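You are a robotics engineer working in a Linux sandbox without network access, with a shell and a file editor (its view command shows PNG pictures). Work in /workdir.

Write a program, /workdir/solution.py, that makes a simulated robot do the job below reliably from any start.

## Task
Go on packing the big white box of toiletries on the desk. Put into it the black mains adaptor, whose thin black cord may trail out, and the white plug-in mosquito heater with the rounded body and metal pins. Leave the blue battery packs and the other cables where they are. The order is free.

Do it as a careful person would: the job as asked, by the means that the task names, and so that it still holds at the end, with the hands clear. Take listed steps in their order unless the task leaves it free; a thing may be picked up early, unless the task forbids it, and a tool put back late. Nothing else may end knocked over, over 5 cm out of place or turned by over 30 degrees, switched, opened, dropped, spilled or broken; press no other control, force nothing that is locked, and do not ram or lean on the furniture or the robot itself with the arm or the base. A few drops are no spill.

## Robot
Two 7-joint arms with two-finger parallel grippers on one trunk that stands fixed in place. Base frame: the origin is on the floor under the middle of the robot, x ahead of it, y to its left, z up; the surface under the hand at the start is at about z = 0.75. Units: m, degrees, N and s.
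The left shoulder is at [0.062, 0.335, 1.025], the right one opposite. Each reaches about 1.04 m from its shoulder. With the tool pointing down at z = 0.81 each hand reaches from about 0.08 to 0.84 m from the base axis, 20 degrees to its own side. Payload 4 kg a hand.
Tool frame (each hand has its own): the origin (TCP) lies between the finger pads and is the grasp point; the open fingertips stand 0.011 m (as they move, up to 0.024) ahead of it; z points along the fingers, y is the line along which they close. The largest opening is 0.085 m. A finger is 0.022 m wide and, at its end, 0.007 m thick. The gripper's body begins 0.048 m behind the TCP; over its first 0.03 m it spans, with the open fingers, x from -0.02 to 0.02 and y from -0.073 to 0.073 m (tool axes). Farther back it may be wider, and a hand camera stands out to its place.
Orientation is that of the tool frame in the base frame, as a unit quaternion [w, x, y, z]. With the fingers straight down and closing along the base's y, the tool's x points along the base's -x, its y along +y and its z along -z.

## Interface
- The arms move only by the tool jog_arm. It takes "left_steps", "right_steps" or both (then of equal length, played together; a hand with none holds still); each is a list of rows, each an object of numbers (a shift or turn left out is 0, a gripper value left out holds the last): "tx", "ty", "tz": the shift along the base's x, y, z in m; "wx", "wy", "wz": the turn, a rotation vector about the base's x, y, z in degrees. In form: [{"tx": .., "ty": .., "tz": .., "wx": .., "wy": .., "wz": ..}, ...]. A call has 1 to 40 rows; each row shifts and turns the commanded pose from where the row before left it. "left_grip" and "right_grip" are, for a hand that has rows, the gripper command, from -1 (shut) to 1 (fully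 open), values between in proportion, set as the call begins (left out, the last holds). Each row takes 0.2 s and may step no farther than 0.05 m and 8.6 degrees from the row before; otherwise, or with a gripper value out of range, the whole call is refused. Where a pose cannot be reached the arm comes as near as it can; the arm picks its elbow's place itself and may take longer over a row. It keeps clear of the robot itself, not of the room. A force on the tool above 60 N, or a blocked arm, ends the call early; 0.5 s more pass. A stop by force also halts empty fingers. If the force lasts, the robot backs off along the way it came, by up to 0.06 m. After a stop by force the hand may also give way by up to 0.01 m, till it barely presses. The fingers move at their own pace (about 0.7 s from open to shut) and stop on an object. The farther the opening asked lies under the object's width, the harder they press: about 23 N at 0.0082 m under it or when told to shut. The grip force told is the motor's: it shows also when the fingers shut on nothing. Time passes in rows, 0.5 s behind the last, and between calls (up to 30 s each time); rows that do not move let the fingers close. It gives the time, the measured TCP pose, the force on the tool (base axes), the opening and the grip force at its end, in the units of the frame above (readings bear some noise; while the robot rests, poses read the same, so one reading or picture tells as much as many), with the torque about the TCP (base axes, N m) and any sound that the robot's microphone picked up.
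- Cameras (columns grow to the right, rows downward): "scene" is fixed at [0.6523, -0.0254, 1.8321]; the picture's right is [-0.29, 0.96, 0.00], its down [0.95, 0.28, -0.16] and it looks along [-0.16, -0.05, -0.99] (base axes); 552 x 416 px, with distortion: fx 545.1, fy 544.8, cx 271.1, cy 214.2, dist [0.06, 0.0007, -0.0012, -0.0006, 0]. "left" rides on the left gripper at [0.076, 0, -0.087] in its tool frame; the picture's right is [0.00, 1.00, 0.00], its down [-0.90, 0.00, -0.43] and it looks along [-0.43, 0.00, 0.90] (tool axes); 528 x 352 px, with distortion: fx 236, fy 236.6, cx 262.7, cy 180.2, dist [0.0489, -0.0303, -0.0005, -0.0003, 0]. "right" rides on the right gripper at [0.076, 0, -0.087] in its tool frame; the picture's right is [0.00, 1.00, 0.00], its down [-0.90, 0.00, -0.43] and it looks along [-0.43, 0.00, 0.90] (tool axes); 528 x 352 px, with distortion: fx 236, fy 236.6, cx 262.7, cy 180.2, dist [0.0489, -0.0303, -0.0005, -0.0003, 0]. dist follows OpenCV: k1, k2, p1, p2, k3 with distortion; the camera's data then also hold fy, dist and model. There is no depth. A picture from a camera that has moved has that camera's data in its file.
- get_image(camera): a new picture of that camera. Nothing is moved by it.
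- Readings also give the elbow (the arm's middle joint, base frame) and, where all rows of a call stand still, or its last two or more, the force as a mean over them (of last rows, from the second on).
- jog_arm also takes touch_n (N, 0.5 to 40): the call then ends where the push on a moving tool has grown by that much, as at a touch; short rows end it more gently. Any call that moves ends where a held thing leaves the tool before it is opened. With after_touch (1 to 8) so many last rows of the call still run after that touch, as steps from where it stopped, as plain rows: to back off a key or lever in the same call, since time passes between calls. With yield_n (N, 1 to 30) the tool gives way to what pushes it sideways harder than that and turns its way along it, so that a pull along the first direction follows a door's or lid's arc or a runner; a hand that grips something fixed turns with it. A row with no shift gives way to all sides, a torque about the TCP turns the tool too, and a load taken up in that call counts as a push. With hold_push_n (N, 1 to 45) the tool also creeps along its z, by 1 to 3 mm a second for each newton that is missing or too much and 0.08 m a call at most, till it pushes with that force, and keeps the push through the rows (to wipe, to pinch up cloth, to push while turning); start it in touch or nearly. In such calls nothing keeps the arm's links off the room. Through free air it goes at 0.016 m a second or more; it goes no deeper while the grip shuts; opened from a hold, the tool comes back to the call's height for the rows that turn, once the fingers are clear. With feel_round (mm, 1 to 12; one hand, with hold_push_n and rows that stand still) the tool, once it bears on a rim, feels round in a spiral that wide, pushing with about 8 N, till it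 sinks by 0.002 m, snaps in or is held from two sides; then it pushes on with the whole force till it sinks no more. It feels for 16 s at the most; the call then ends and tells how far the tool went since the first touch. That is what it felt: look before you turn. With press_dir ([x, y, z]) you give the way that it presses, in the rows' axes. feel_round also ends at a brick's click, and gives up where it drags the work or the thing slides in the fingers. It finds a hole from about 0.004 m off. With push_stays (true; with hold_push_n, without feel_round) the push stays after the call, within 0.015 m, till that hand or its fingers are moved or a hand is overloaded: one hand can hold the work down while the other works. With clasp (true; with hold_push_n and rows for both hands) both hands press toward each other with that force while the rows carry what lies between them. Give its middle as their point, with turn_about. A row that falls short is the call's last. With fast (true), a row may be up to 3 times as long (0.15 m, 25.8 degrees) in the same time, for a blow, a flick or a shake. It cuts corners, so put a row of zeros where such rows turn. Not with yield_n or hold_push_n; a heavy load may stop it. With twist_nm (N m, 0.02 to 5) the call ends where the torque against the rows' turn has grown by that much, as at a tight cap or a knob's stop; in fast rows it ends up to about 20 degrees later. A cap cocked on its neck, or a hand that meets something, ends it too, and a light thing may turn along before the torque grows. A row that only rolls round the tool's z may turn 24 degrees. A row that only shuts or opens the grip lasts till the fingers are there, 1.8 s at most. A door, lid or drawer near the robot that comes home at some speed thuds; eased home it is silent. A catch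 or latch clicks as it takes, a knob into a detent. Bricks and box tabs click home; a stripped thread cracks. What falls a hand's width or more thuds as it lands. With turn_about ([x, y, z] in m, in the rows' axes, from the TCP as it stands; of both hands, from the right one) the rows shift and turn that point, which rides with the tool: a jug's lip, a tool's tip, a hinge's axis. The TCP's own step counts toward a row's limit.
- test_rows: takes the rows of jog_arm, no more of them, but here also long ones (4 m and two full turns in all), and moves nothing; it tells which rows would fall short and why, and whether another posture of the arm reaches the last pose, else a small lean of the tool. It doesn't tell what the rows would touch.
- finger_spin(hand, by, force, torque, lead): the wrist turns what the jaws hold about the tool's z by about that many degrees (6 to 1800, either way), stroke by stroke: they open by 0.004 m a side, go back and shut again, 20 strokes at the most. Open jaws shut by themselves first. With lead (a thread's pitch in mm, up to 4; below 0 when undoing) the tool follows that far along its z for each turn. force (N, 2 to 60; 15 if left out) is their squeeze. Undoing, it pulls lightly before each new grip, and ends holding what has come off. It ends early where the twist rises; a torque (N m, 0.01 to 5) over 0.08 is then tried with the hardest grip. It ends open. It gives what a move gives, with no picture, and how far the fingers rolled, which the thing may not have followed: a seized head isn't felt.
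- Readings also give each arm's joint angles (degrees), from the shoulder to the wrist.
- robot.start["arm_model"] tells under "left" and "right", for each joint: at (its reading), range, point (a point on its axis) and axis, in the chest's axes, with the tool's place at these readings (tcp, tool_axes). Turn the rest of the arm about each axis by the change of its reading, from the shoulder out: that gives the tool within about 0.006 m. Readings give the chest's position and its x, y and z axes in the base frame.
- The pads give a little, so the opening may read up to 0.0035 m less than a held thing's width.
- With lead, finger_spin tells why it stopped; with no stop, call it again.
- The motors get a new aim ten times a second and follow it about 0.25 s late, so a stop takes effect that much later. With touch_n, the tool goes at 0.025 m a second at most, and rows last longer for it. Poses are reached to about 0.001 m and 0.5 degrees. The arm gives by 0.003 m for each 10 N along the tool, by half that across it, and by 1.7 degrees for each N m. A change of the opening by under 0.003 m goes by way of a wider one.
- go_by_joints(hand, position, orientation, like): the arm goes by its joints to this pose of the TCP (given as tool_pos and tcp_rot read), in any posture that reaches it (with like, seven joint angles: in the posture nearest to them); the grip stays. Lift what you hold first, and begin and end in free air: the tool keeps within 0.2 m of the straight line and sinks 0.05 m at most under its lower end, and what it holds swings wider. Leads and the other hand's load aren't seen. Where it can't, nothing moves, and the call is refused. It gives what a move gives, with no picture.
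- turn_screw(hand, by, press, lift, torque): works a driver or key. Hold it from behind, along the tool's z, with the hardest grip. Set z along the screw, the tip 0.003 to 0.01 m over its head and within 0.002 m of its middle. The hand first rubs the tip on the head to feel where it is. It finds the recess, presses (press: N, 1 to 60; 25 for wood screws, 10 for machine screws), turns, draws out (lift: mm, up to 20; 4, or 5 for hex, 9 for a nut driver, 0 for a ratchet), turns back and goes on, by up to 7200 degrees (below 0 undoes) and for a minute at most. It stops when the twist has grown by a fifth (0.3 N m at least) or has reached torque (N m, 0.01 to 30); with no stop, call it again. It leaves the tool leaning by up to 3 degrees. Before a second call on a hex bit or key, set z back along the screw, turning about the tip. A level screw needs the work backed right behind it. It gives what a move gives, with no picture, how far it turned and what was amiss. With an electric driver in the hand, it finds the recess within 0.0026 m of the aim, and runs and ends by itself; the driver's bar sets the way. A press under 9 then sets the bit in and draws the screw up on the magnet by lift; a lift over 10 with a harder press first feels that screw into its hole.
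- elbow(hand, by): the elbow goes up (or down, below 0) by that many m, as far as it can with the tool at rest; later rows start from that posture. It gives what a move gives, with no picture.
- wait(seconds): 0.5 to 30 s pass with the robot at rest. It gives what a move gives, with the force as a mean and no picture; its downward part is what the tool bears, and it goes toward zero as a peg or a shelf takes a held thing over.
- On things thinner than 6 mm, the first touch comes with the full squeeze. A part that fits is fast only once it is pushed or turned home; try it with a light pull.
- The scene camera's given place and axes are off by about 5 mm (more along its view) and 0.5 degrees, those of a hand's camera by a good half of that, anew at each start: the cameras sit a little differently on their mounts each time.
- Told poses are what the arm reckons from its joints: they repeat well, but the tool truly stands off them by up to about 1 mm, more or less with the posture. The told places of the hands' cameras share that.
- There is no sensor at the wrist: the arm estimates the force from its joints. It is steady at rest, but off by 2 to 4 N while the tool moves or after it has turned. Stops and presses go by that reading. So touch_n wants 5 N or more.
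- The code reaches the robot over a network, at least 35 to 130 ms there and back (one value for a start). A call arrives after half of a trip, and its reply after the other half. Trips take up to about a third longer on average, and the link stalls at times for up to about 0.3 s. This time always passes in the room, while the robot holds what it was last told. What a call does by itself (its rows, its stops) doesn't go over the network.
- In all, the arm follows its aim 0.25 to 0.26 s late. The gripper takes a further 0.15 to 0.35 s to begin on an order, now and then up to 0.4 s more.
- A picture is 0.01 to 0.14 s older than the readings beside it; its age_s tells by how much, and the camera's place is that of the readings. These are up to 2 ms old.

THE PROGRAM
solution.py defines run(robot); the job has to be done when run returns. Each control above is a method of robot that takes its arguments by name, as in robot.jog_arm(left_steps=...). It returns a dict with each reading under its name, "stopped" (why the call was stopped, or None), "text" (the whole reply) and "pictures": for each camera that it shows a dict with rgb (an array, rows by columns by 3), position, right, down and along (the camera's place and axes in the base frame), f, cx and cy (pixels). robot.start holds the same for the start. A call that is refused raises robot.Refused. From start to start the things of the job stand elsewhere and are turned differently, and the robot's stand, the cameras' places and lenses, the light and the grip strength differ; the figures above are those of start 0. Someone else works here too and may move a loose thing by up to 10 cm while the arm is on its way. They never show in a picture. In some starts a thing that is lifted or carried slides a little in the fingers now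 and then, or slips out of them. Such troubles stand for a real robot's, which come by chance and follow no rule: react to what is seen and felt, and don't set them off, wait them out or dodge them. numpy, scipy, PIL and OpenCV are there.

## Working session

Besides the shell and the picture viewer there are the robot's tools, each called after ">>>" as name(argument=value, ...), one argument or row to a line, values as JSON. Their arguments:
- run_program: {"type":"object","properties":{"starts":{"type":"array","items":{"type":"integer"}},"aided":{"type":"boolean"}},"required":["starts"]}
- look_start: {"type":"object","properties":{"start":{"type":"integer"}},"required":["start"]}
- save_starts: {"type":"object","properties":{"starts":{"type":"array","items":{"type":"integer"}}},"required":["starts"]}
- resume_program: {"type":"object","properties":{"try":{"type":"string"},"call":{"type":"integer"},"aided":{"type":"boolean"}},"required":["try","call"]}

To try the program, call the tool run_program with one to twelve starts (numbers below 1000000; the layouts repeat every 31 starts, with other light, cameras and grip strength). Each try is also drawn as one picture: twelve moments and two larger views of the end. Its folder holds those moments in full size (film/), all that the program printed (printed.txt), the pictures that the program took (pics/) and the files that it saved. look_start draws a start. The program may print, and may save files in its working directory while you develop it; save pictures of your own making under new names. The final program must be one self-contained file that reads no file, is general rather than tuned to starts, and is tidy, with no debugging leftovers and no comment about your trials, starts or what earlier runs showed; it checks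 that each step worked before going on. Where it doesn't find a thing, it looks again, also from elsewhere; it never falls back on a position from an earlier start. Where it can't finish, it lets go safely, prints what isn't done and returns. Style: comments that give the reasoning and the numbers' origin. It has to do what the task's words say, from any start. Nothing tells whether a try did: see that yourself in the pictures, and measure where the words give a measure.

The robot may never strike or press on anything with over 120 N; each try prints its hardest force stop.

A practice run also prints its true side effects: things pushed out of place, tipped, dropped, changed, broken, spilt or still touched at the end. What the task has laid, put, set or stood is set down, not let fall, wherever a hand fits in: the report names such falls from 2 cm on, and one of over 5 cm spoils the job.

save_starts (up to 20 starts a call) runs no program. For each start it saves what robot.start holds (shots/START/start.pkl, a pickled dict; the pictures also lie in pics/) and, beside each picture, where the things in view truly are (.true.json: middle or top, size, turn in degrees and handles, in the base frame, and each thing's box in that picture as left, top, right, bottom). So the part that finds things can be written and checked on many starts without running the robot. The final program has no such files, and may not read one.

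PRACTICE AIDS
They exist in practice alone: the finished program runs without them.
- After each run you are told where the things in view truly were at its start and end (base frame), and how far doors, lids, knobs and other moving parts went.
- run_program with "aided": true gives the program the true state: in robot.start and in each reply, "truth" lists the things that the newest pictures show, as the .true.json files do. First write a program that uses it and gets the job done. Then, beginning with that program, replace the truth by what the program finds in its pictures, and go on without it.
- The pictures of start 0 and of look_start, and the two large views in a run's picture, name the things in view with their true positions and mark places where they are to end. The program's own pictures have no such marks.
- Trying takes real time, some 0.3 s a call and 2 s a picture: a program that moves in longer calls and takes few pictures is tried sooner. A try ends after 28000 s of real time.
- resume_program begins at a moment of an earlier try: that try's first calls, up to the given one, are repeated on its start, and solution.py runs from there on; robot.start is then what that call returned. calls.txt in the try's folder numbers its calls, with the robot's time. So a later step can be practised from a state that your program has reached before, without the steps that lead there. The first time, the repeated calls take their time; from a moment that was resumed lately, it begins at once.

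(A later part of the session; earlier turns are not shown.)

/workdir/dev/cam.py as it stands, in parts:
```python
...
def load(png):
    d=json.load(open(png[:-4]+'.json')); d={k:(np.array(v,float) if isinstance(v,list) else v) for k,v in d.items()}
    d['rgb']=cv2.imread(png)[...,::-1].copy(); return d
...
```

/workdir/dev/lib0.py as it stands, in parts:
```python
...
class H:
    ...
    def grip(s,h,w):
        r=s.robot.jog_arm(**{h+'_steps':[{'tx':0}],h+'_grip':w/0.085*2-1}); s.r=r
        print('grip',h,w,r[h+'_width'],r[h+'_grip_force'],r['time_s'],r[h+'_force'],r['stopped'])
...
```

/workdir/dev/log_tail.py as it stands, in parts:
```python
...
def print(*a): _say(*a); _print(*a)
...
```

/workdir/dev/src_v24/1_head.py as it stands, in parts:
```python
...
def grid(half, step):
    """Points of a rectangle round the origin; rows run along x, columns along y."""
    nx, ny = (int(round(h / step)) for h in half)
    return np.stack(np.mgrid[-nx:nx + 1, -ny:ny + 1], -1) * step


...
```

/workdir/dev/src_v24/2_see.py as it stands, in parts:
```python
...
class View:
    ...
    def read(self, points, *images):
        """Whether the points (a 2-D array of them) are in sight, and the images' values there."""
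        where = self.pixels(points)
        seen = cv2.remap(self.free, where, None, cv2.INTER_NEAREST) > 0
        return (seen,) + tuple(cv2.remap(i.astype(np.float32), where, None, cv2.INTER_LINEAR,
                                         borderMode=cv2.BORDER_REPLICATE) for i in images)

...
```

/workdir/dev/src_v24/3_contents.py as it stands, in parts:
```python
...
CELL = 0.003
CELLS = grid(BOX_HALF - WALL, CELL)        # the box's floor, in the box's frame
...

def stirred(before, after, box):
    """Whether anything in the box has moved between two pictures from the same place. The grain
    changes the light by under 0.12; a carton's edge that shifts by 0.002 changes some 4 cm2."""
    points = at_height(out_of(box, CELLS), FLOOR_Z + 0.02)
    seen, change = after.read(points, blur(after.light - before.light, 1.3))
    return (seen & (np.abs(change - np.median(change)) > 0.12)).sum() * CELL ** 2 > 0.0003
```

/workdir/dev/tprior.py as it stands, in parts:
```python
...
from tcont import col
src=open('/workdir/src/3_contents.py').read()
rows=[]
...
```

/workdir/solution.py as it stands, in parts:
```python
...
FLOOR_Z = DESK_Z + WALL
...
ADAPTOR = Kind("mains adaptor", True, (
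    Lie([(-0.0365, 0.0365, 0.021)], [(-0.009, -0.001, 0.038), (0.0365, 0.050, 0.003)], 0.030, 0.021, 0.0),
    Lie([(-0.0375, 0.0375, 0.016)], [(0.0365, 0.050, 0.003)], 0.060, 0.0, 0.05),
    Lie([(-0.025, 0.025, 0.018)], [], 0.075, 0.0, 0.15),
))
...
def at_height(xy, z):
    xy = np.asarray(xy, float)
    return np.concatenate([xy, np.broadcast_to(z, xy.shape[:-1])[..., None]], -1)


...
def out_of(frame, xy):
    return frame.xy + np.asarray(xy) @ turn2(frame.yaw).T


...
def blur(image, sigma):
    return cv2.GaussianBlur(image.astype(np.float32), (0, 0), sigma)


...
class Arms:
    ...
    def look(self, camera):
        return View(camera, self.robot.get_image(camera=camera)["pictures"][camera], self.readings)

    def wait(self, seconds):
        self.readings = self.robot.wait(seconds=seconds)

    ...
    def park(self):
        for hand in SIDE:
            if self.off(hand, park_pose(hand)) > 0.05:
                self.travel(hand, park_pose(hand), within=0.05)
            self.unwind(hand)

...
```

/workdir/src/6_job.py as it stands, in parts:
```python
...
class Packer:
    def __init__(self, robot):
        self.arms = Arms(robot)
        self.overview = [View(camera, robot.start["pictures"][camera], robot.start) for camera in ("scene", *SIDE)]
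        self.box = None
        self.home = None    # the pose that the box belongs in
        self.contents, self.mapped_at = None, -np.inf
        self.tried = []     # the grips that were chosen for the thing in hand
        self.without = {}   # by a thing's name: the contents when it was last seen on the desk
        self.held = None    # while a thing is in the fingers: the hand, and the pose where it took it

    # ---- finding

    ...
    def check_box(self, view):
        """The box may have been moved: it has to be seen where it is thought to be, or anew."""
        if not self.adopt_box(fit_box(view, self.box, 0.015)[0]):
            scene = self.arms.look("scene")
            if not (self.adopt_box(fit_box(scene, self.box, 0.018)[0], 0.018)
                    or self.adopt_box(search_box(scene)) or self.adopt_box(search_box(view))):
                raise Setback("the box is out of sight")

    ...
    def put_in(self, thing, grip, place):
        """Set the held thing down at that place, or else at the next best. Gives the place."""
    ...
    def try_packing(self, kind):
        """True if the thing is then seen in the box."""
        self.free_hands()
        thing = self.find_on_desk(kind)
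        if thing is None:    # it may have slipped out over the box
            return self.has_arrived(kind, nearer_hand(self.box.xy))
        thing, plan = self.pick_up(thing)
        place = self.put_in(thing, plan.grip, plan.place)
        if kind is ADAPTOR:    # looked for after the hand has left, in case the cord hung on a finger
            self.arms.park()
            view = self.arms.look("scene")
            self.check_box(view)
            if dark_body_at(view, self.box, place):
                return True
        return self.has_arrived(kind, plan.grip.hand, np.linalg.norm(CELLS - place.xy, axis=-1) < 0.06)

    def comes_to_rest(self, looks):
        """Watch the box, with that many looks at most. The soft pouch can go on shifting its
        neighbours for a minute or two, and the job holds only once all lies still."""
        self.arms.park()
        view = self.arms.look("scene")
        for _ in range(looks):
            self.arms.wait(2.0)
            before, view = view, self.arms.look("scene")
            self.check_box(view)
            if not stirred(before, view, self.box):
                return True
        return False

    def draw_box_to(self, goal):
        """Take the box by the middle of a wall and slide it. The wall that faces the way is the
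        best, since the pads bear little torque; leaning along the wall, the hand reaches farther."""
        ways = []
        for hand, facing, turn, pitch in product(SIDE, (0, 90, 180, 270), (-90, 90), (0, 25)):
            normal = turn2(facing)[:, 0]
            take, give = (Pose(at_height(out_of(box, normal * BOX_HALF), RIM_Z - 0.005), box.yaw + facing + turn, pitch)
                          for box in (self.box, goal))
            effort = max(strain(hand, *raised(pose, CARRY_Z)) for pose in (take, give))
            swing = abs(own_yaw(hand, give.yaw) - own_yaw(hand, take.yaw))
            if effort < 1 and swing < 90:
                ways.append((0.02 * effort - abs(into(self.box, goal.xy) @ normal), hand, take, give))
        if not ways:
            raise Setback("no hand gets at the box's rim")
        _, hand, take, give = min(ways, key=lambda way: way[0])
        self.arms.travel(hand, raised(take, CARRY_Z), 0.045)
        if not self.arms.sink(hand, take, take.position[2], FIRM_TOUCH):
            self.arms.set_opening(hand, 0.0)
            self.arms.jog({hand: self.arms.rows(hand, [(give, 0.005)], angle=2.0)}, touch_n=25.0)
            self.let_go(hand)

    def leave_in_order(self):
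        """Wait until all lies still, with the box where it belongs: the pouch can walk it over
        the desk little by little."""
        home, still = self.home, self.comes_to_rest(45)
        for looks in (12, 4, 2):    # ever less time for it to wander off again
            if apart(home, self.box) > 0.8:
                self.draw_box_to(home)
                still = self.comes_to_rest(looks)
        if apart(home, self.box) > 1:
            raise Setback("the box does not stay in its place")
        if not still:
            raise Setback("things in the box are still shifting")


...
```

View /workdir/dev/a.png

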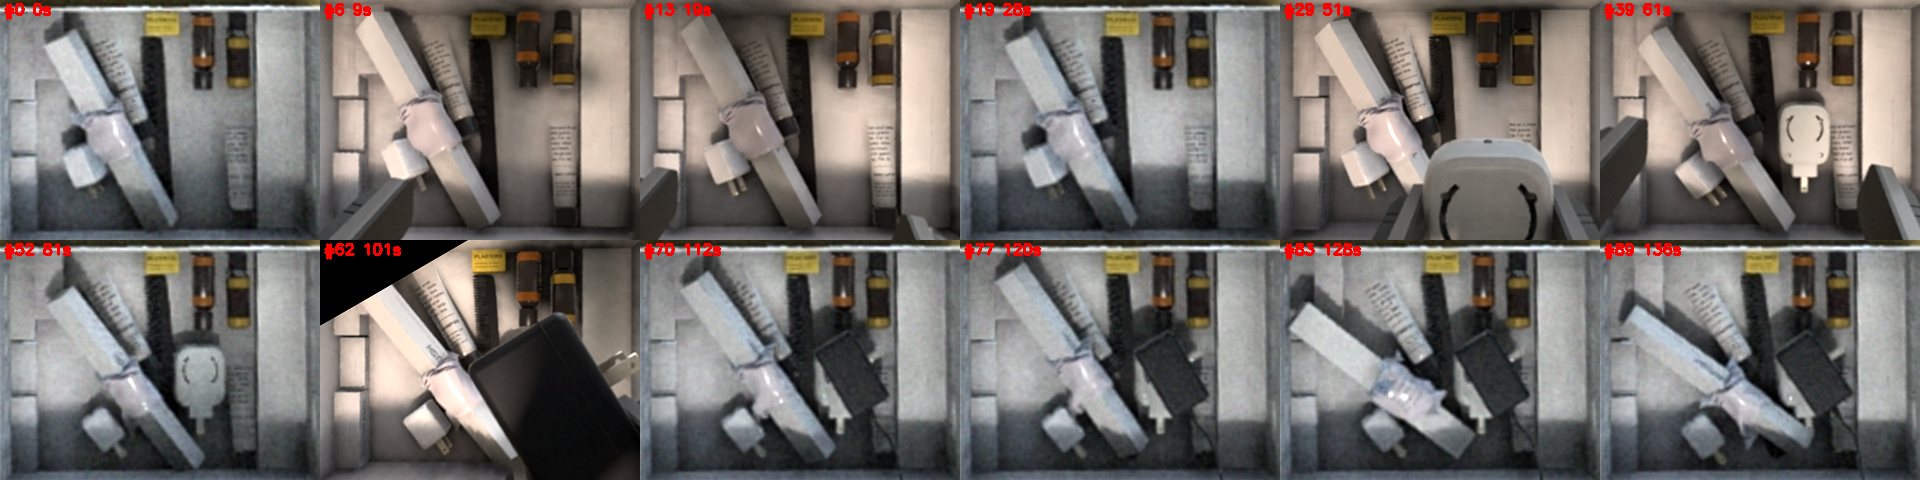

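```bash
cd /workdir && cat > dev/seqev.py <<'EOF'
import sys,glob,pickle
exec(''.join(open(f).read() for f in sorted(glob.glob('/workdir/src/[1-4]_*.py'))))
S=pickle.load(open('dev/seqs.pkl','rb'))
G=grid((0.16,0.125),0.001)
def track(crops,xy):
    # follow a 70 mm patch from look to look; gives per-step shift (mm) and the positions
    pos=[np.array(xy,float)]; moves=[]
    for a,b in zip(crops,crops[1:]):
        pad=60
        A=cv2.copyMakeBorder(a,pad,pad,pad,pad,cv2.BORDER_REPLICATE); B=cv2.copyMakeBorder(b,pad,pad,pad,pad,cv2.BORDER_REPLICATE)
        i,j=np.round((pos[-1]-G[0,0])/0.001).astype(int)+pad
        i=np.clip(i,50,A.shape[0]-51); j=np.clip(j,50,A.shape[1]-51)
        T=A[i-30:i+31,j-30:j+31]; W=B[i-48:i+49,j-48:j+49]
        R=cv2.matchTemplate(W,T,cv2.TM_CCOEFF_NORMED); k=np.unravel_index(R.argmax(),R.shape)
        d=np.array(k)-18; moves.append(np.hypot(*d)); pos.append(pos[-1]+d*0.001*(np.hypot(*d)>1.5))
    return np.array(moves),np.array(pos)
for r,s in S.items():
    out=[];P=[]
    for xy in s['places']:
        if s['known']=='end':
            m,p=track(s['crops'][::-1],xy); m,p=m[::-1],p[::-1]
        else: m,p=track(s['crops'],xy)
        out.append(m);P.append(p)
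    q=[]
    for k,ch in enumerate(s['change']):
        d=np.min([np.linalg.norm(CELLS-p[k],axis=-1) for p in P],0)
        dd=np.sort(d[ch]); q.append(dd[33] if len(dd)>33 else 0.99)
    s['moves']=np.maximum(*out); s['q']=np.array(q)
    print(r); print('  move',' '.join('%2d'%min(x,99) for x in s['moves'])); print('  qrad',' '.join('%2d'%min(x*100,99) for x in q))
pickle.dump({k:dict(moves=v['moves'],q=v['q']) for k,v in S.items()},open('dev/seqev.pkl','wb'))
EOF
python3 dev/seqev.py
```

```text
030_start925186
  move  0  0  0  0  0  0  0  0  0  0  0  0  0  0  0  0  0  1  0  0  2  0  0  0  0  0  0  0  0  0  0  0  0  2  1  1  2  4  2  4  2  0  1 18  0  1
  qrad  6  6  7  8  7  7 10 13  7  7  8  7  8  8  8  7  5  5  6  5  4  5 10 11  8  5 10 11 11  5  7  5  6  4  8  5  4  3  3  3  2  4  3  1  3  4
030_start260753
  move  0  0  0  0  0  0  0  0  0  0  0  0  0  0  1  1  2  0  0  0  0  8  2  6 25  1  1  1  3  0  0  0  0  0  0  0  0  0  0  0  0  0  0  1  0  1
  qrad  9  2  2  5  5  6  5  5  3  3  4  5  5  2  3  1  1  4  7  8  6  1  2  0  1  2  2  1  2  3  7  8  9  6  4  5  5  7  3  4  4  5  4  5  4  5
030_start634844
  move  0  1 13 14  0  0  0  1  0  0  0  0  1  0  0  0  0  9  0  0  0  0  0  0  0  0  0  1  0  0  0  0  0  1  0  0  0  0  0  0  0  0  0  0  0  0
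  qrad  2  2  1  1  2  3  4  2  5  4  5  4  3  5  5  5  5  1  4  5  3  4  2  3  5  2  3  2  5  4  4  4  2  2  2  5  2  3  5  5  4  5  4  5  2  3
030_start289445
  move  0  1  0  1  0  0  1 14  6  3  1  9  2  1  0  0  0
  qrad  6  6  7  5  3  5  3  1  1  2  3  1  2  2  5  4 99
029_start603805
  move  0  0  0  0  0  0  0  0  0  0  0  0  0  0  0  0  1  1  0  0  0  0  0  0  0
  qrad 99  5  6  5  6  5  4  5  6  5  5  4  4  6  7  7  4  3  6  4  7  4  4 11 99
029_start334924
  move  0  0  0  1  0  1  1  1  2  1  1  1  0  0  0  0  0
  qrad 99  4  1  4  4  5  2  2  6  1  1  1  3 10  6  5 99
018_start415
  move  0  0  0  0
  qrad  9  8  9 99
018_start416
  move  0  0  0  0  0  0  0  0  0
  qrad  4 12  9  5  4  4  4 15 99
018_start425
  move  0  0  0  0  0  0
  qrad  7  7  7  8  8 99
018_start426
  move  0  3  3 22  5 17  0  1  5  0  0  0  0 11 19  0  0  0 25 19 25 24 18  2  0  0  0  0  0  0  0  2  1  3  2 14  3  1  1  0  0  0  3  3  7  8  0  0  0  0  0  0  1  0  0  0  0  0  0  0
  qrad  4  2  2  0  2  1  6  2  2  2  2  3  3  1  0  2  5  5  1  1  0  1  0  1  2  3  3  3  6  5  4  2  4  2  3  2  2  2  2  3  3  3  2  2  2  1  5  5  5  3  3  3  2  2  2  3  3  4  4  4
018_start429
  move  0  0  0  0  0  0  0  0  1  0  0
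  qrad  6  7  8  8  6  3  4  4  3  4 99
018_start432
  move  0  0  5  2  2  3  5 24 22 18  2  0  1  0  1  0  0  1  1  0  1  0
  qrad  7  7  1  2  2  1  0  0  1  1  2  3  8  7  4  2  1  4  2 11  4 99
022_start1007
  move  0  0  0  0  0
  qrad  3  3  5  4 99
022_start428
  move  4  1  0  5  1  0  0  0  0  0  0  1  0  0  0  1  2  2  2  1  4  1  1  1  7  8  1  1  0  2  0  5 13  1  2  0  1  1  1  1 11  0  1  3  2  0  2  3  1  1  1  1  2  1  1 16  0  0  0  0
  qrad  2  2  4  2  3  4  3  5  2  2  2  4  3  2  2  2  2  3  3  3  2  2  3  2  2  2  2  2  2  2  2  2  2  2  2  3  3  3  2  2  1  3  3  2  2  3  2  2  3  3  4  4  2  2  2  2  3  4  5  6
023_start1015
  move  0  0  0  0  0  0  0
  qrad  4  3  3  3  2  2 99
027_start4991
  move  1  0  1  1  0  1  1  1  0  1  1  2  1  2  0  1  1  2  1  0  1  1  1  1  0  1  1  0  1  1  1  1  1  0  0  0  1  1  0  0  2  1  1  1  0  0  0  0  0  0  0  0  1  2  0  0  0  1  1  0 21  1
  qrad  1  1  1  1  1  1  1  1  1  5  1  1  1  2  1  0  1  1  1  1  2  2  2  1  1  1  2  1  1  1  1  2  1  5  3  1  2  1  2  1  1  0  1  1  3  1  0  0  1  1  6  2  6  2  0  0  1  5  8 99  0 99
027_start5014
  move  0  0  0  0  0  0  0  0  0  4  3 18 18  7 18  2 18  1 14  4 22  9  3  0  1  1  0  1  1  3  7 17 25  5  0  0  0  0  3  0  0  1  1  4  1  0  0  0  0  0  0  0  0  1  0  0  0  0  1  0
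  qrad  3  5  6  5  4  4  3  4  3  2  2  2  0  2  1  1  1  1  1  1  0  1  1  5  2  2  5  5  2  1  1  0  0  0  5  7  3  4  1  5  9  2  2  1  1  4  9 11 10 10 10 10 10  8  6  7  8  6  6 10
027_start5016
  move 22 14 15 12  9 20 18 18 18 21  5  9  6  8 10 22 22  2 15  3  5  0  0  3 10 15  4 13 25  8  2  3  2 14  9  2  0  0  3 12 18  1  0  3 12  0  1  0  0  2  2  1  0  2  6  4 18  1 17 18
  qrad  1  0  1  1  1  1  0  1  1  1  1  1  2  1  2  1  1  1  0  2  0  4  5  0  1  0  1  0  0  1  1  1  1  1  1  2  3  5  1  1  1  3  4  1  2  3  2  2  2  1  1  1  3  1  1  1  0  0  2  2
027_start5019
  move  0  1  1  7  3 18 18  0  0  1  0  1  4  1  1  1  4  2  0  4 11  5 10 22 21  4  4  2 18  2 13 15  4 21  2  3  0 19  2 20  8 12 13  0 15 19  2 21 18  1  1 10  7  1 19 18 20  6 10  1
  qrad  3  2  0  1  2  1  1  3  4  1  3  2  1  1  1  3  2  1  2  1  1  8  6  1  1  2  4  4  1  1  3  7 12  3  3  1  2  7  3  1  2  8 13 12 13  2 10  3  1  4  3  2  5  3  2  2  1  8  4  8
```

```bash
cd /workdir && cat > dev/seqev2.py <<'EOF'
import pickle,numpy as np
S=pickle.load(open('dev/seqev.pkl','rb'))
long_={k:v for k,v in S.items() if len(v['q'])>=40}
print(list(long_))
for k in (1,2,3):
  for r in (0,0.025,0.035,0.045,0.055,0.065):
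    n=bad=0;per=[]
    for name,v in long_.items():
        m,q=v['moves'],v['q']; idx=[i for i in range(k-1,len(q)-1) if q[i-k+1:i+1].min()>=r]
        b=[m[i+1]>=3 for i in idx]; n+=len(b); bad+=sum(b)
        per.append('%d/%d'%(sum(b),len(b)))
    print(k,r,'%.2f'%(bad/max(n,1)),' '.join('%6s'%p for p in per))
EOF
python3 dev/seqev2.py
```

```text
['030_start925186', '030_start260753', '030_start634844', '018_start426', '022_start428', '027_start4991', '027_start5014', '027_start5016', '027_start5019']
1 0 0.27   3/45   4/45   3/45  20/59  10/59   1/61  19/59  39/59  36/59
1 0.025 0.18   3/44   1/36   1/41  10/40   8/45   1/10   2/32   4/11  21/32
1 0.035 0.16   2/39   1/28   1/27   6/24   2/17    1/8   2/32    3/5  14/22
1 0.045 0.11   0/35   1/24   1/23    1/9    1/4    1/7   0/24    2/2   9/14
1 0.055 0.13   0/31   1/15    0/4    1/4    0/1    1/5   0/19    0/0   9/11
1 0.065 0.17   0/25    0/7    0/0    0/0    0/0    1/2   0/15    0/0   9/11
2 0 0.28   3/44   4/44   3/44  19/58  10/58   1/60  19/58  38/58  36/58
2 0.025 0.17   3/42   1/31   1/38   8/32   7/37    1/3   2/26    3/4  13/20
2 0.035 0.14   2/37   1/22   1/17   2/11    0/5    1/2   2/26    2/2   8/11
2 0.045 0.09   0/33   1/16   1/15    1/4    0/0    1/2   0/18    0/0    4/6
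2 0.055 0.11   0/27    1/8    0/2    0/0    0/0    1/2   0/13    0/0    4/5
2 0.065 0.12   0/19    0/3    0/0    0/0    0/0    1/1   0/12    0/0    4/5
3 0 0.27   3/43   4/43   2/43  18/57  10/57   1/59  19/57  37/57  36/57
3 0.025 0.15   3/41   1/27   1/36   6/26   5/30    1/1   2/21    0/0   9/11
3 0.035 0.09   1/35   1/17   1/10    0/5    0/2    1/1   2/21    0/0    3/4
3 0.045 0.07   0/31   1/11   1/10    0/1    0/0    1/1   0/13    0/0    2/2
3 0.055 0.09   0/25    1/5    0/1    0/0    0/0    1/1   0/11    0/0    2/2
3 0.065 0.07   0/16    0/1    0/0    0/0    0/0    0/0   0/11    0/0    2/2
```

```bash
cd /workdir && cat > dev/seqev3.py <<'EOF'
import pickle,numpy as np
S=pickle.load(open('dev/seqev.pkl','rb')); Q=pickle.load(open('dev/seqs.pkl','rb'))
for k in S: S[k]['a']=np.array([c.sum()*0.09 for c in Q[k]['change']])
for k,v in S.items():
    if len(v['a'])>10:
        print(k); print('  move',' '.join('%2d'%min(x,99) for x in v['moves'])); print('  area',' '.join('%2d'%min(x,99) for x in v['a']))
long_={k:v for k,v in S.items() if len(v['q'])>=40}
for k in (1,2,3):
  for r in (999,60,40,30,20,15,10):
    n=bad=0;per=[]
    for name,v in long_.items():
        m,q=v['moves'],v['a']; idx=[i for i in range(k-1,len(q)-1) if q[i-k+1:i+1].max()<=r]
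        b=[m[i+1]>=3 for i in idx]; n+=len(b); bad+=sum(b)
        per.append('%d/%d'%(sum(b),len(b)))
    print(k,'%3d'%r,'%.2f'%(bad/max(n,1)),' '.join('%6s'%p for p in per))
EOF
python3 dev/seqev3.py
```

```text
030_start925186
  move  0  0  0  0  0  0  0  0  0  0  0  0  0  0  0  0  0  1  0  0  2  0  0  0  0  0  0  0  0  0  0  0  0  2  1  1  2  4  2  4  2  0  1 18  0  1
  area 24 21 16 10 16 22  7  4 10 13 16 16  7 11 18 48 60 66 99 99 24 39 28 18 34 51 30 28 24 42 33 87 62 71 28 18 35 46 56 49 73 41 97 99 99 72
030_start260753
  move  0  0  0  0  0  0  0  0  0  0  0  0  0  0  1  1  2  0  0  0  0  8  2  6 25  1  1  1  3  0  0  0  0  0  0  0  0  0  0  0  0  0  0  1  0  1
  area 39 99 99 99 99 52 99 99 99 99 99 46 99 99 99 99 99 96 99 43 99 99 84 99 99 99 99 99 99 72 10 10  4 18 40 32 21  6 57 35 47 26 54 23 21 26
030_start634844
  move  0  1 13 14  0  0  0  1  0  0  0  0  1  0  0  0  0  9  0  0  0  0  0  0  0  0  0  1  0  0  0  0  0  1  0  0  0  0  0  0  0  0  0  0  0  0
  area 34 99 99 99 99 99 77 99 59 71 56 81 99 67 62 51 51 99 99 74 99 72 99 99 62 99 99 99 70 99 99 99 99 96 99 92 99 99 57 51 70 79 87 63 99 99
030_start289445
  move  0  1  0  1  0  0  1 14  6  3  1  9  2  1  0  0  0
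  area  6 25 21 12 99 99 99 99 99 99 99 99 99 42 13 11  0
029_start603805
  move  0  0  0  0  0  0  0  0  0  0  0  0  0  0  0  0  1  1  0  0  0  0  0  0  0
  area  2 35 20 14 12 21 56 32 23 43 34 40 29  8  4  6 45 69 14 16  9 24 24  5  2
029_start334924
  move  0  0  0  1  0  1  1  1  2  1  1  1  0  0  0  0  0
  area  0 55 99 99 81 35 99 99 67 99 99 99 99 51 38 24  1
018_start426
  move  0  3  3 22  5 17  0  1  5  0  0  0  0 11 19  0  0  0 25 19 25 24 18  2  0  0  0  0  0  0  0  2  1  3  2 14  3  1  1  0  0  0  3  3  7  8  0  0  0  0  0  0  1  0  0  0  0  0  0  0
  area 31 59 41 99 99 99 99 99 99 99 99 99 98 99 99 99 99 93 99 99 99 99 99 99 99 94 99 99 50 32 83 99 20 61 30 90 99 56 57 99 99 44 82 50 99 99 89 54 99 93 91 99 99 85 99 99 99 90 20 40
018_start429
  move  0  0  0  0  0  0  0  0  1  0  0
  area 58 31 30 35 95 99 52 50 17 11  2
018_start432
  move  0  0  5  2  2  3  5 24 22 18  2  0  1  0  1  0  0  1  1  0  1  0
  area 73 66 99 99 99 92 99 99 99 99 57 16 10 20 31 60 64 40 32  3 39  0
022_start428
  move  4  1  0  5  1  0  0  0  0  0  0  1  0  0  0  1  2  2  2  1  4  1  1  1  7  8  1  1  0  2  0  5 13  1  2  0  1  1  1  1 11  0  1  3  2  0  2  3  1  1  1  1  2  1  1 16  0  0  0  0
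  area 99 99 99 99 99 99 99 98 99 99 69 97 91 99 99 99 99 13 59 40 99 17 25 19 99 99 99 99 99 99 99 99 99 99 99 99 99 98 99 70 99 14 26 99 99 99 99 99 80 79 58 35 99 62 99 99 99 99 99 55
027_start4991
  move  1  0  1  1  0  1  1  1  0  1  1  2  1  2  0  1  1  2  1  0  1  1  1  1  0  1  1  0  1  1  1  1  1  0  0  0  1  1  0  0  2  1  1  1  0  0  0  0  0  0  0  0  1  2  0  0  0  1  1  0 21  1
  area 99 99 99 99 99 99 99 99 99 25 99 99 99 99 99 99 99 99 99 99 99 99 86 99 99 99 95 99 99 99 99 99 99 78 99 99 99 99 99 99 99 99 99 99 38 99 99 99 99 99 49 99 57 83 99 99 99 99 64  0 99  0
027_start5014
  move  0  0  0  0  0  0  0  0  0  4  3 18 18  7 18  2 18  1 14  4 22  9  3  0  1  1  0  1  1  3  7 17 25  5  0  0  0  0  3  0  0  1  1  4  1  0  0  0  0  0  0  0  0  1  0  0  0  0  1  0
  area 99 99 69 93 94 99 99 99 99 99 99 99 99 99 99 99 99 99 99 99 99 99 76 11 33 26  6  7 64 99 99 99 99 99 99 99 99 99 99 99 85 99 99 99 67 88 79 48 61 56 64 55 51 60 99 84 43 80 99 60
027_start5016
  move 22 14 15 12  9 20 18 18 18 21  5  9  6  8 10 22 22  2 15  3  5  0  0  3 10 15  4 13 25  8  2  3  2 14  9  2  0  0  3 12 18  1  0  3 12  0  1  0  0  2  2  1  0  2  6  4 18  1 17 18
  area 99 99 99 99 99 99 99 99 99 99 99 99 99 99 99 99 99 99 99 99 99 99 99 99 99 99 99 99 99 99 99 99 99 99 99 99 99 99 99 99 99 99 99 99 99 99 99 99 99 99 99 99 99 99 99 99 99 99 99 99
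027_start5019
  move  0  1  1  7  3 18 18  0  0  1  0  1  4  1  1  1  4  2  0  4 11  5 10 22 21  4  4  2 18  2 13 15  4 21  2  3  0 19  2 20  8 12 13  0 15 19  2 21 18  1  1 10  7  1 19 18 20  6 10  1
  area 86 99 99 99 99 99 99 82 37 99 39 99 99 99 99 51 99 99 99 99 99 23 33 97 99 97 99 43 99 99 64 34  9 75 90 99 86 32 72 99 79 29 13 10  6 99 16 75 99 92 68 87 41 79 99 99 99 24 44 22
1 999 0.27   3/45   4/45   3/45  20/59  10/59   1/61  19/59  39/59  36/59
1  60 0.22   2/34   0/19    1/7   7/13   3/10    1/5   0/10    0/0  11/17
1  40 0.22   1/27   0/12    0/1    3/5    2/7    1/3    0/5    0/0   9/13
1  30 0.21   0/22    0/9    0/0    1/2    2/6    1/2    0/4    0/0    7/8
1  20 0.19   0/14    0/5    0/0    0/0    1/4    1/1    0/3    0/0    4/5
1  15 0.19    0/7    0/4    0/0    0/0    0/2    1/1    0/3    0/0    3/4
1  10 0.30    0/3    0/2    0/0    0/0    0/0    1/1    0/2    0/0    2/2
2 999 0.28   3/44   4/44   3/44  19/58  10/58   1/60  19/58  38/58  36/58
2  60 0.18   2/30   0/14    1/2    2/4    3/6    0/0    0/5    0/0    4/6
2  40 0.17   1/22    0/6    0/0    0/0    2/3    0/0    0/4    0/0    4/5
2  30 0.13   0/17    0/5    0/0    0/0    2/3    0/0    0/2    0/0    2/3
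2  20 0.12   0/10    0/3    0/0    0/0    0/0    0/0    0/1    0/0    2/2
2  15 0.22    0/4    0/2    0/0    0/0    0/0    0/0    0/1    0/0    2/2
2  10 0.00    0/1    0/0    0/0    0/0    0/0    0/0    0/1    0/0    0/0
3 999 0.27   3/43   4/43   2/43  18/57  10/57   1/59  19/57  37/57  36/57
3  60 0.15   2/27   0/13    0/0    1/1    2/2    0/0    0/3    0/0    2/2
3  40 0.15   1/18    0/3    0/0    0/0    1/1    0/0    0/3    0/0    2/2
3  30 0.16   0/13    0/2    0/0    0/0    1/1    0/0    0/1    0/0    2/2
3  20 0.09    0/8    0/2    0/0    0/0    0/0    0/0    0/0    0/0    1/1
3  15 0.25    0/2    0/1    0/0    0/0    0/0    0/0    0/0    0/0    1/1
3  10 0.00    0/0    0/0    0/0    0/0    0/0    0/0    0/0    0/0    0/0
```

```bash
cd /workdir && cat >> dev/seqev.py <<'EOF'
print()
for R in (0.04,0.045,0.05,0.06):
  for patience in (10,15,25):
    res=[]
    for r,s in S.items():
        P=[]
        for xy in s['places']:
            P.append(track(s['crops'][::-1],xy)[1][-1] if s['known']=='end' else np.array(xy))
        near=np.min([np.linalg.norm(CELLS-p,axis=-1) for p in P],0)<R
        if len(s['change'])<12: continue
        calm=0; end='none'
        for k,ch in enumerate(s['change']):
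            if k and ch.sum()<=33: end='rest%d'%k; break
            calm=calm+1 if (ch&near).sum()<=33 else 0
            if calm>=3 and k>=patience and k+1<len(s['moves']): end='%d:%d'%(k,s['moves'][k+1]); break
        res.append('%s %s'%(r.split('start')[1],end))
    print(R,patience,' | '.join(res))
EOF
python3 dev/seqev.py | tail -13
```

```text
0.04 10 925186 10:0 | 260753 12:0 | 634844 10:0 | 289445 rest16 | 603805 10:0 | 334924 15:0 | 426 29:0 | 432 14:0 | 428 none | 4991 rest59 | 5014 39:0 | 5016 none | 5019 43:15
0.04 15 925186 15:0 | 260753 19:0 | 634844 15:0 | 289445 rest16 | 603805 15:1 | 334924 15:0 | 426 29:0 | 432 rest21 | 428 none | 4991 rest59 | 5014 39:0 | 5016 none | 5019 43:15
0.04 25 925186 25:0 | 260753 32:0 | 634844 30:0 | 289445 rest16 | 603805 rest24 | 334924 rest16 | 426 29:0 | 432 rest21 | 428 none | 4991 rest59 | 5014 39:0 | 5016 none | 5019 43:15
0.045 10 925186 10:0 | 260753 12:0 | 634844 15:0 | 289445 rest16 | 603805 10:0 | 334924 15:0 | 426 29:0 | 432 rest21 | 428 none | 4991 rest59 | 5014 48:0 | 5016 none | 5019 43:15
0.045 15 925186 15:0 | 260753 20:8 | 634844 15:0 | 289445 rest16 | 603805 15:1 | 334924 15:0 | 426 29:0 | 432 rest21 | 428 none | 4991 rest59 | 5014 48:0 | 5016 none | 5019 43:15
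0.045 25 925186 25:0 | 260753 32:0 | 634844 none | 289445 rest16 | 603805 rest24 | 334924 rest16 | 426 29:0 | 432 rest21 | 428 none | 4991 rest59 | 5014 48:0 | 5016 none | 5019 43:15
0.05 10 925186 10:0 | 260753 20:8 | 634844 15:0 | 289445 rest16 | 603805 10:0 | 334924 15:0 | 426 none | 432 rest21 | 428 none | 4991 rest59 | 5014 48:0 | 5016 none | 5019 43:15
0.05 15 925186 15:0 | 260753 20:8 | 634844 15:0 | 289445 rest16 | 603805 15:1 | 334924 15:0 | 426 none | 432 rest21 | 428 none | 4991 rest59 | 5014 48:0 | 5016 none | 5019 43:15
0.05 25 925186 25:0 | 260753 32:0 | 634844 none | 289445 rest16 | 603805 rest24 | 334924 rest16 | 426 none | 432 rest21 | 428 none | 4991 rest59 | 5014 48:0 | 5016 none | 5019 43:15
0.06 10 925186 10:0 | 260753 20:8 | 634844 none | 289445 rest16 | 603805 15:1 | 334924 rest16 | 426 none | 432 rest21 | 428 none | 4991 rest59 | 5014 48:0 | 5016 none | 5019 43:15
0.06 15 925186 15:0 | 260753 20:8 | 634844 none | 289445 rest16 | 603805 15:1 | 334924 rest16 | 426 none | 432 rest21 | 428 none | 4991 rest59 | 5014 48:0 | 5016 none | 5019 43:15
0.06 25 925186 28:0 | 260753 32:0 | 634844 none | 289445 rest16 | 603805 rest24 | 334924 rest16 | 426 none | 432 rest21 | 428 none | 4991 rest59 | 5014 48:0 | 5016 none | 5019 43:15
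```

```bash
cd /workdir && cp solution.py dev/solution_v24.py && python3 - <<'EOF'
import re
p='src/3_contents.py'; s=open(p).read()
old=s[s.index('def stirred('):]
new='''def stirred(before, after, box, where=True):
    """Whether anything in the box has moved between two pictures from the same place. The grain
    changes the light by under 0.12; a carton's edge that shifts by 0.002 changes some 4 cm2."""
    points = at_height(out_of(box, CELLS), FLOOR_Z + 0.02)
    seen, change = after.read(points, blur(after.light - before.light, 1.3))
    return (seen & where & (np.abs(change - np.median(change)) > 0.12)).sum() * CELL ** 2 > 0.0003


'''
print(repr(old[-60:]))
s=s.replace(old,new.rstrip('\n')+old[len(old.rstrip('\n')):]); open(p,'w').write(s)
p='src/6_job.py'; s=open(p).read()
s=s.replace('''        self.held = None    # while a thing is in the fingers: the hand, and the pose where it took it
''','''        self.held = None    # while a thing is in the fingers: the hand, and the pose where it took it
        self.packed = np.zeros(CELLS.shape[:2], bool)    # the cells where things were set down
''')
s=s.replace('''        place = self.put_in(thing, plan.grip, plan.place)
        if kind is ADAPTOR:''','''        place = self.put_in(thing, plan.grip, plan.place)
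        distance = np.linalg.norm(CELLS - place.xy, axis=-1)
        self.packed |= distance < 0.04    # half the length of the longer body
        if kind is ADAPTOR:''')
s=s.replace('''plan.grip.hand, np.linalg.norm(CELLS - place.xy, axis=-1) < 0.06)''','''plan.grip.hand, distance < 0.06)''')
old=s[s.index('    def comes_to_rest('):s.index('    def draw_box_to(')]
new='''    def comes_to_rest(self, looks):
        """Watch the box, with that many looks at most, until all in it lies still. The soft pouch
        can go on shifting its neighbours for minutes; so after half of the looks it is enough
        that the packed things have lain still for three in a row."""
        self.arms.park()
        view, calm = self.arms.look("scene"), 0
        for count in range(looks):
            self.arms.wait(2.0)
            before, view = view, self.arms.look("scene")
            self.check_box(view)
            calm = 0 if stirred(before, view, self.box, self.packed) else calm + 1
            if not stirred(before, view, self.box) or (calm >= 3 and count >= looks / 2):
                return True
        return False

'''
s=s.replace(old,new)
s=s.replace('''        """Wait until all lies still, with the box where it belongs: the pouch can walk it over
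        the desk little by little."""
        home, still = self.home, self.comes_to_rest(45)''','''        """Wait until the things lie still, with the box where it belongs: the pouch can walk it
        over the desk little by little."""
        home, still = self.home, self.comes_to_rest(48)''')
open(p,'w').write(s)
EOF
diff -r dev/src_v24 src; cat build.sh; grep -n "stirred" -A6 dev/log_tail.py | head -30
```

```text
' - np.median(change)) > 0.12)).sum() * CELL ** 2 > 0.0003\n\n\n'
diff -r dev/src_v24/3_contents.py src/3_contents.py
95c95
< def stirred(before, after, box):
---
> def stirred(before, after, box, where=True):
100c100
<     return (seen & (np.abs(change - np.median(change)) > 0.12)).sum() * CELL ** 2 > 0.0003
---
>     return (seen & where & (np.abs(change - np.median(change)) > 0.12)).sum() * CELL ** 2 > 0.0003
diff -r dev/src_v24/5_move.py src/5_move.py
71c71,72
<                 rows.append(dict(zip(("tx", "ty", "tz", "wx", "wy", "wz"), np.hstack([point[:3] - position, turn]).tolist())))
---
>                 row = np.hstack([point[:3] - position, turn]).tolist()
>                 rows.append(dict(zip(("tx", "ty", "tz", "wx", "wy", "wz"), row)))
diff -r dev/src_v24/6_job.py src/6_job.py
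28a29
>         self.packed = np.zeros(CELLS.shape[:2], bool)    # the cells where things were set down
271a273,274
>         distance = np.linalg.norm(CELLS - place.xy, axis=-1)
>         self.packed |= distance < 0.04    # half the length of the longer body
278c281
<         return self.has_arrived(kind, plan.grip.hand, np.linalg.norm(CELLS - place.xy, axis=-1) < 0.06)
---
>         return self.has_arrived(kind, plan.grip.hand, distance < 0.06)
281,282c284,286
<         """Watch the box, with that many looks at most. The soft pouch can go on shifting its
<         neighbours for a minute or two, and the job holds only once all lies still."""
---
>         """Watch the box, with that many looks at most, until all in it lies still. The soft pouch
>         can go on shifting its neighbours for minutes; so after half of the looks it is enough
>         that the packed things have lain still for three in a row."""
284,285c288,289
<         view = self.arms.look("scene")
<         for _ in range(looks):
---
>         view, calm = self.arms.look("scene"), 0
>         for count in range(looks):
289c293,294
<             if not stirred(before, view, self.box):
---
>             calm = 0 if stirred(before, view, self.box, self.packed) else calm + 1
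>             if not stirred(before, view, self.box) or (calm >= 3 and count >= looks / 2):
315,317c320,322
<         """Wait until all lies still, with the box where it belongs: the pouch can walk it over
<         the desk little by little."""
<         home, still = self.home, self.comes_to_rest(45)
---
>         """Wait until the things lie still, with the box where it belongs: the pouch can walk it
>         over the desk little by little."""
>         home, still = self.home, self.comes_to_rest(48)
#!/bin/bash
cd /workdir; cat src/[1-6]_*.py > solution.py; [ "$1" = dev ] && cat dev/log_tail.py >> solution.py; [ -n "$2" ] && cat $2 >> solution.py; python3 -c "import ast;ast.parse(open('solution.py').read())" && wc -l solution.py
52:for _n in ('guess_thing', 'find_thing', 'measure_box', 'map_contents', 'ranked_plans', 'heap_grew', 'dark_body_at', 'stirred'):
53-    globals()[_n] = _wrap(globals()[_n], _n, True)
54-for _n in ('choose', 'put_in', 'pick_up', 'see_again'):
55-    setattr(Packer, _n, _wrap(getattr(Packer, _n), _n, True))
56-Arms.can_follow = _wrap(Arms.can_follow, 'can_follow')
57-_adopt = Packer.adopt_box
58-def _a(self, box, *a):
```

```bash
cd /workdir && ./build.sh && md5sum solution.py && python3 -m pyflakes solution.py 2>&1 | head; python3 - <<'EOF'
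import random,os,re
used={int(re.search(r'start(\d+)',d).group(1)) for d in os.listdir('/workdir/runs') if 'start' in d}
r=random.SystemRandom(); out=[]
while len(out)<24:
    n=r.randrange(10000,1000000)
    if n%31!=30 and n not in used: out.append(n)
print(out[:12],[n%31 for n in out[:12]]); print(out[12:],[n%31 for n in out[12:]])
EOF
```

```text
1169 solution.py
08e040501b791d7bb950f5c1d3f9a477  solution.py
python3.13: No module named pyflakes
[117542, 906082, 456789, 383494, 764253, 578039, 707938, 498101, 379331, 900106, 401017, 408007] [21, 14, 4, 24, 10, 13, 22, 24, 15, 21, 1, 16]
[599815, 352412, 658621, 458049, 463118, 390389, 578305, 440464, 764664, 845170, 982843, 234160] [27, 4, 26, 24, 9, 6, 0, 16, 18, 17, 19, 17]
```

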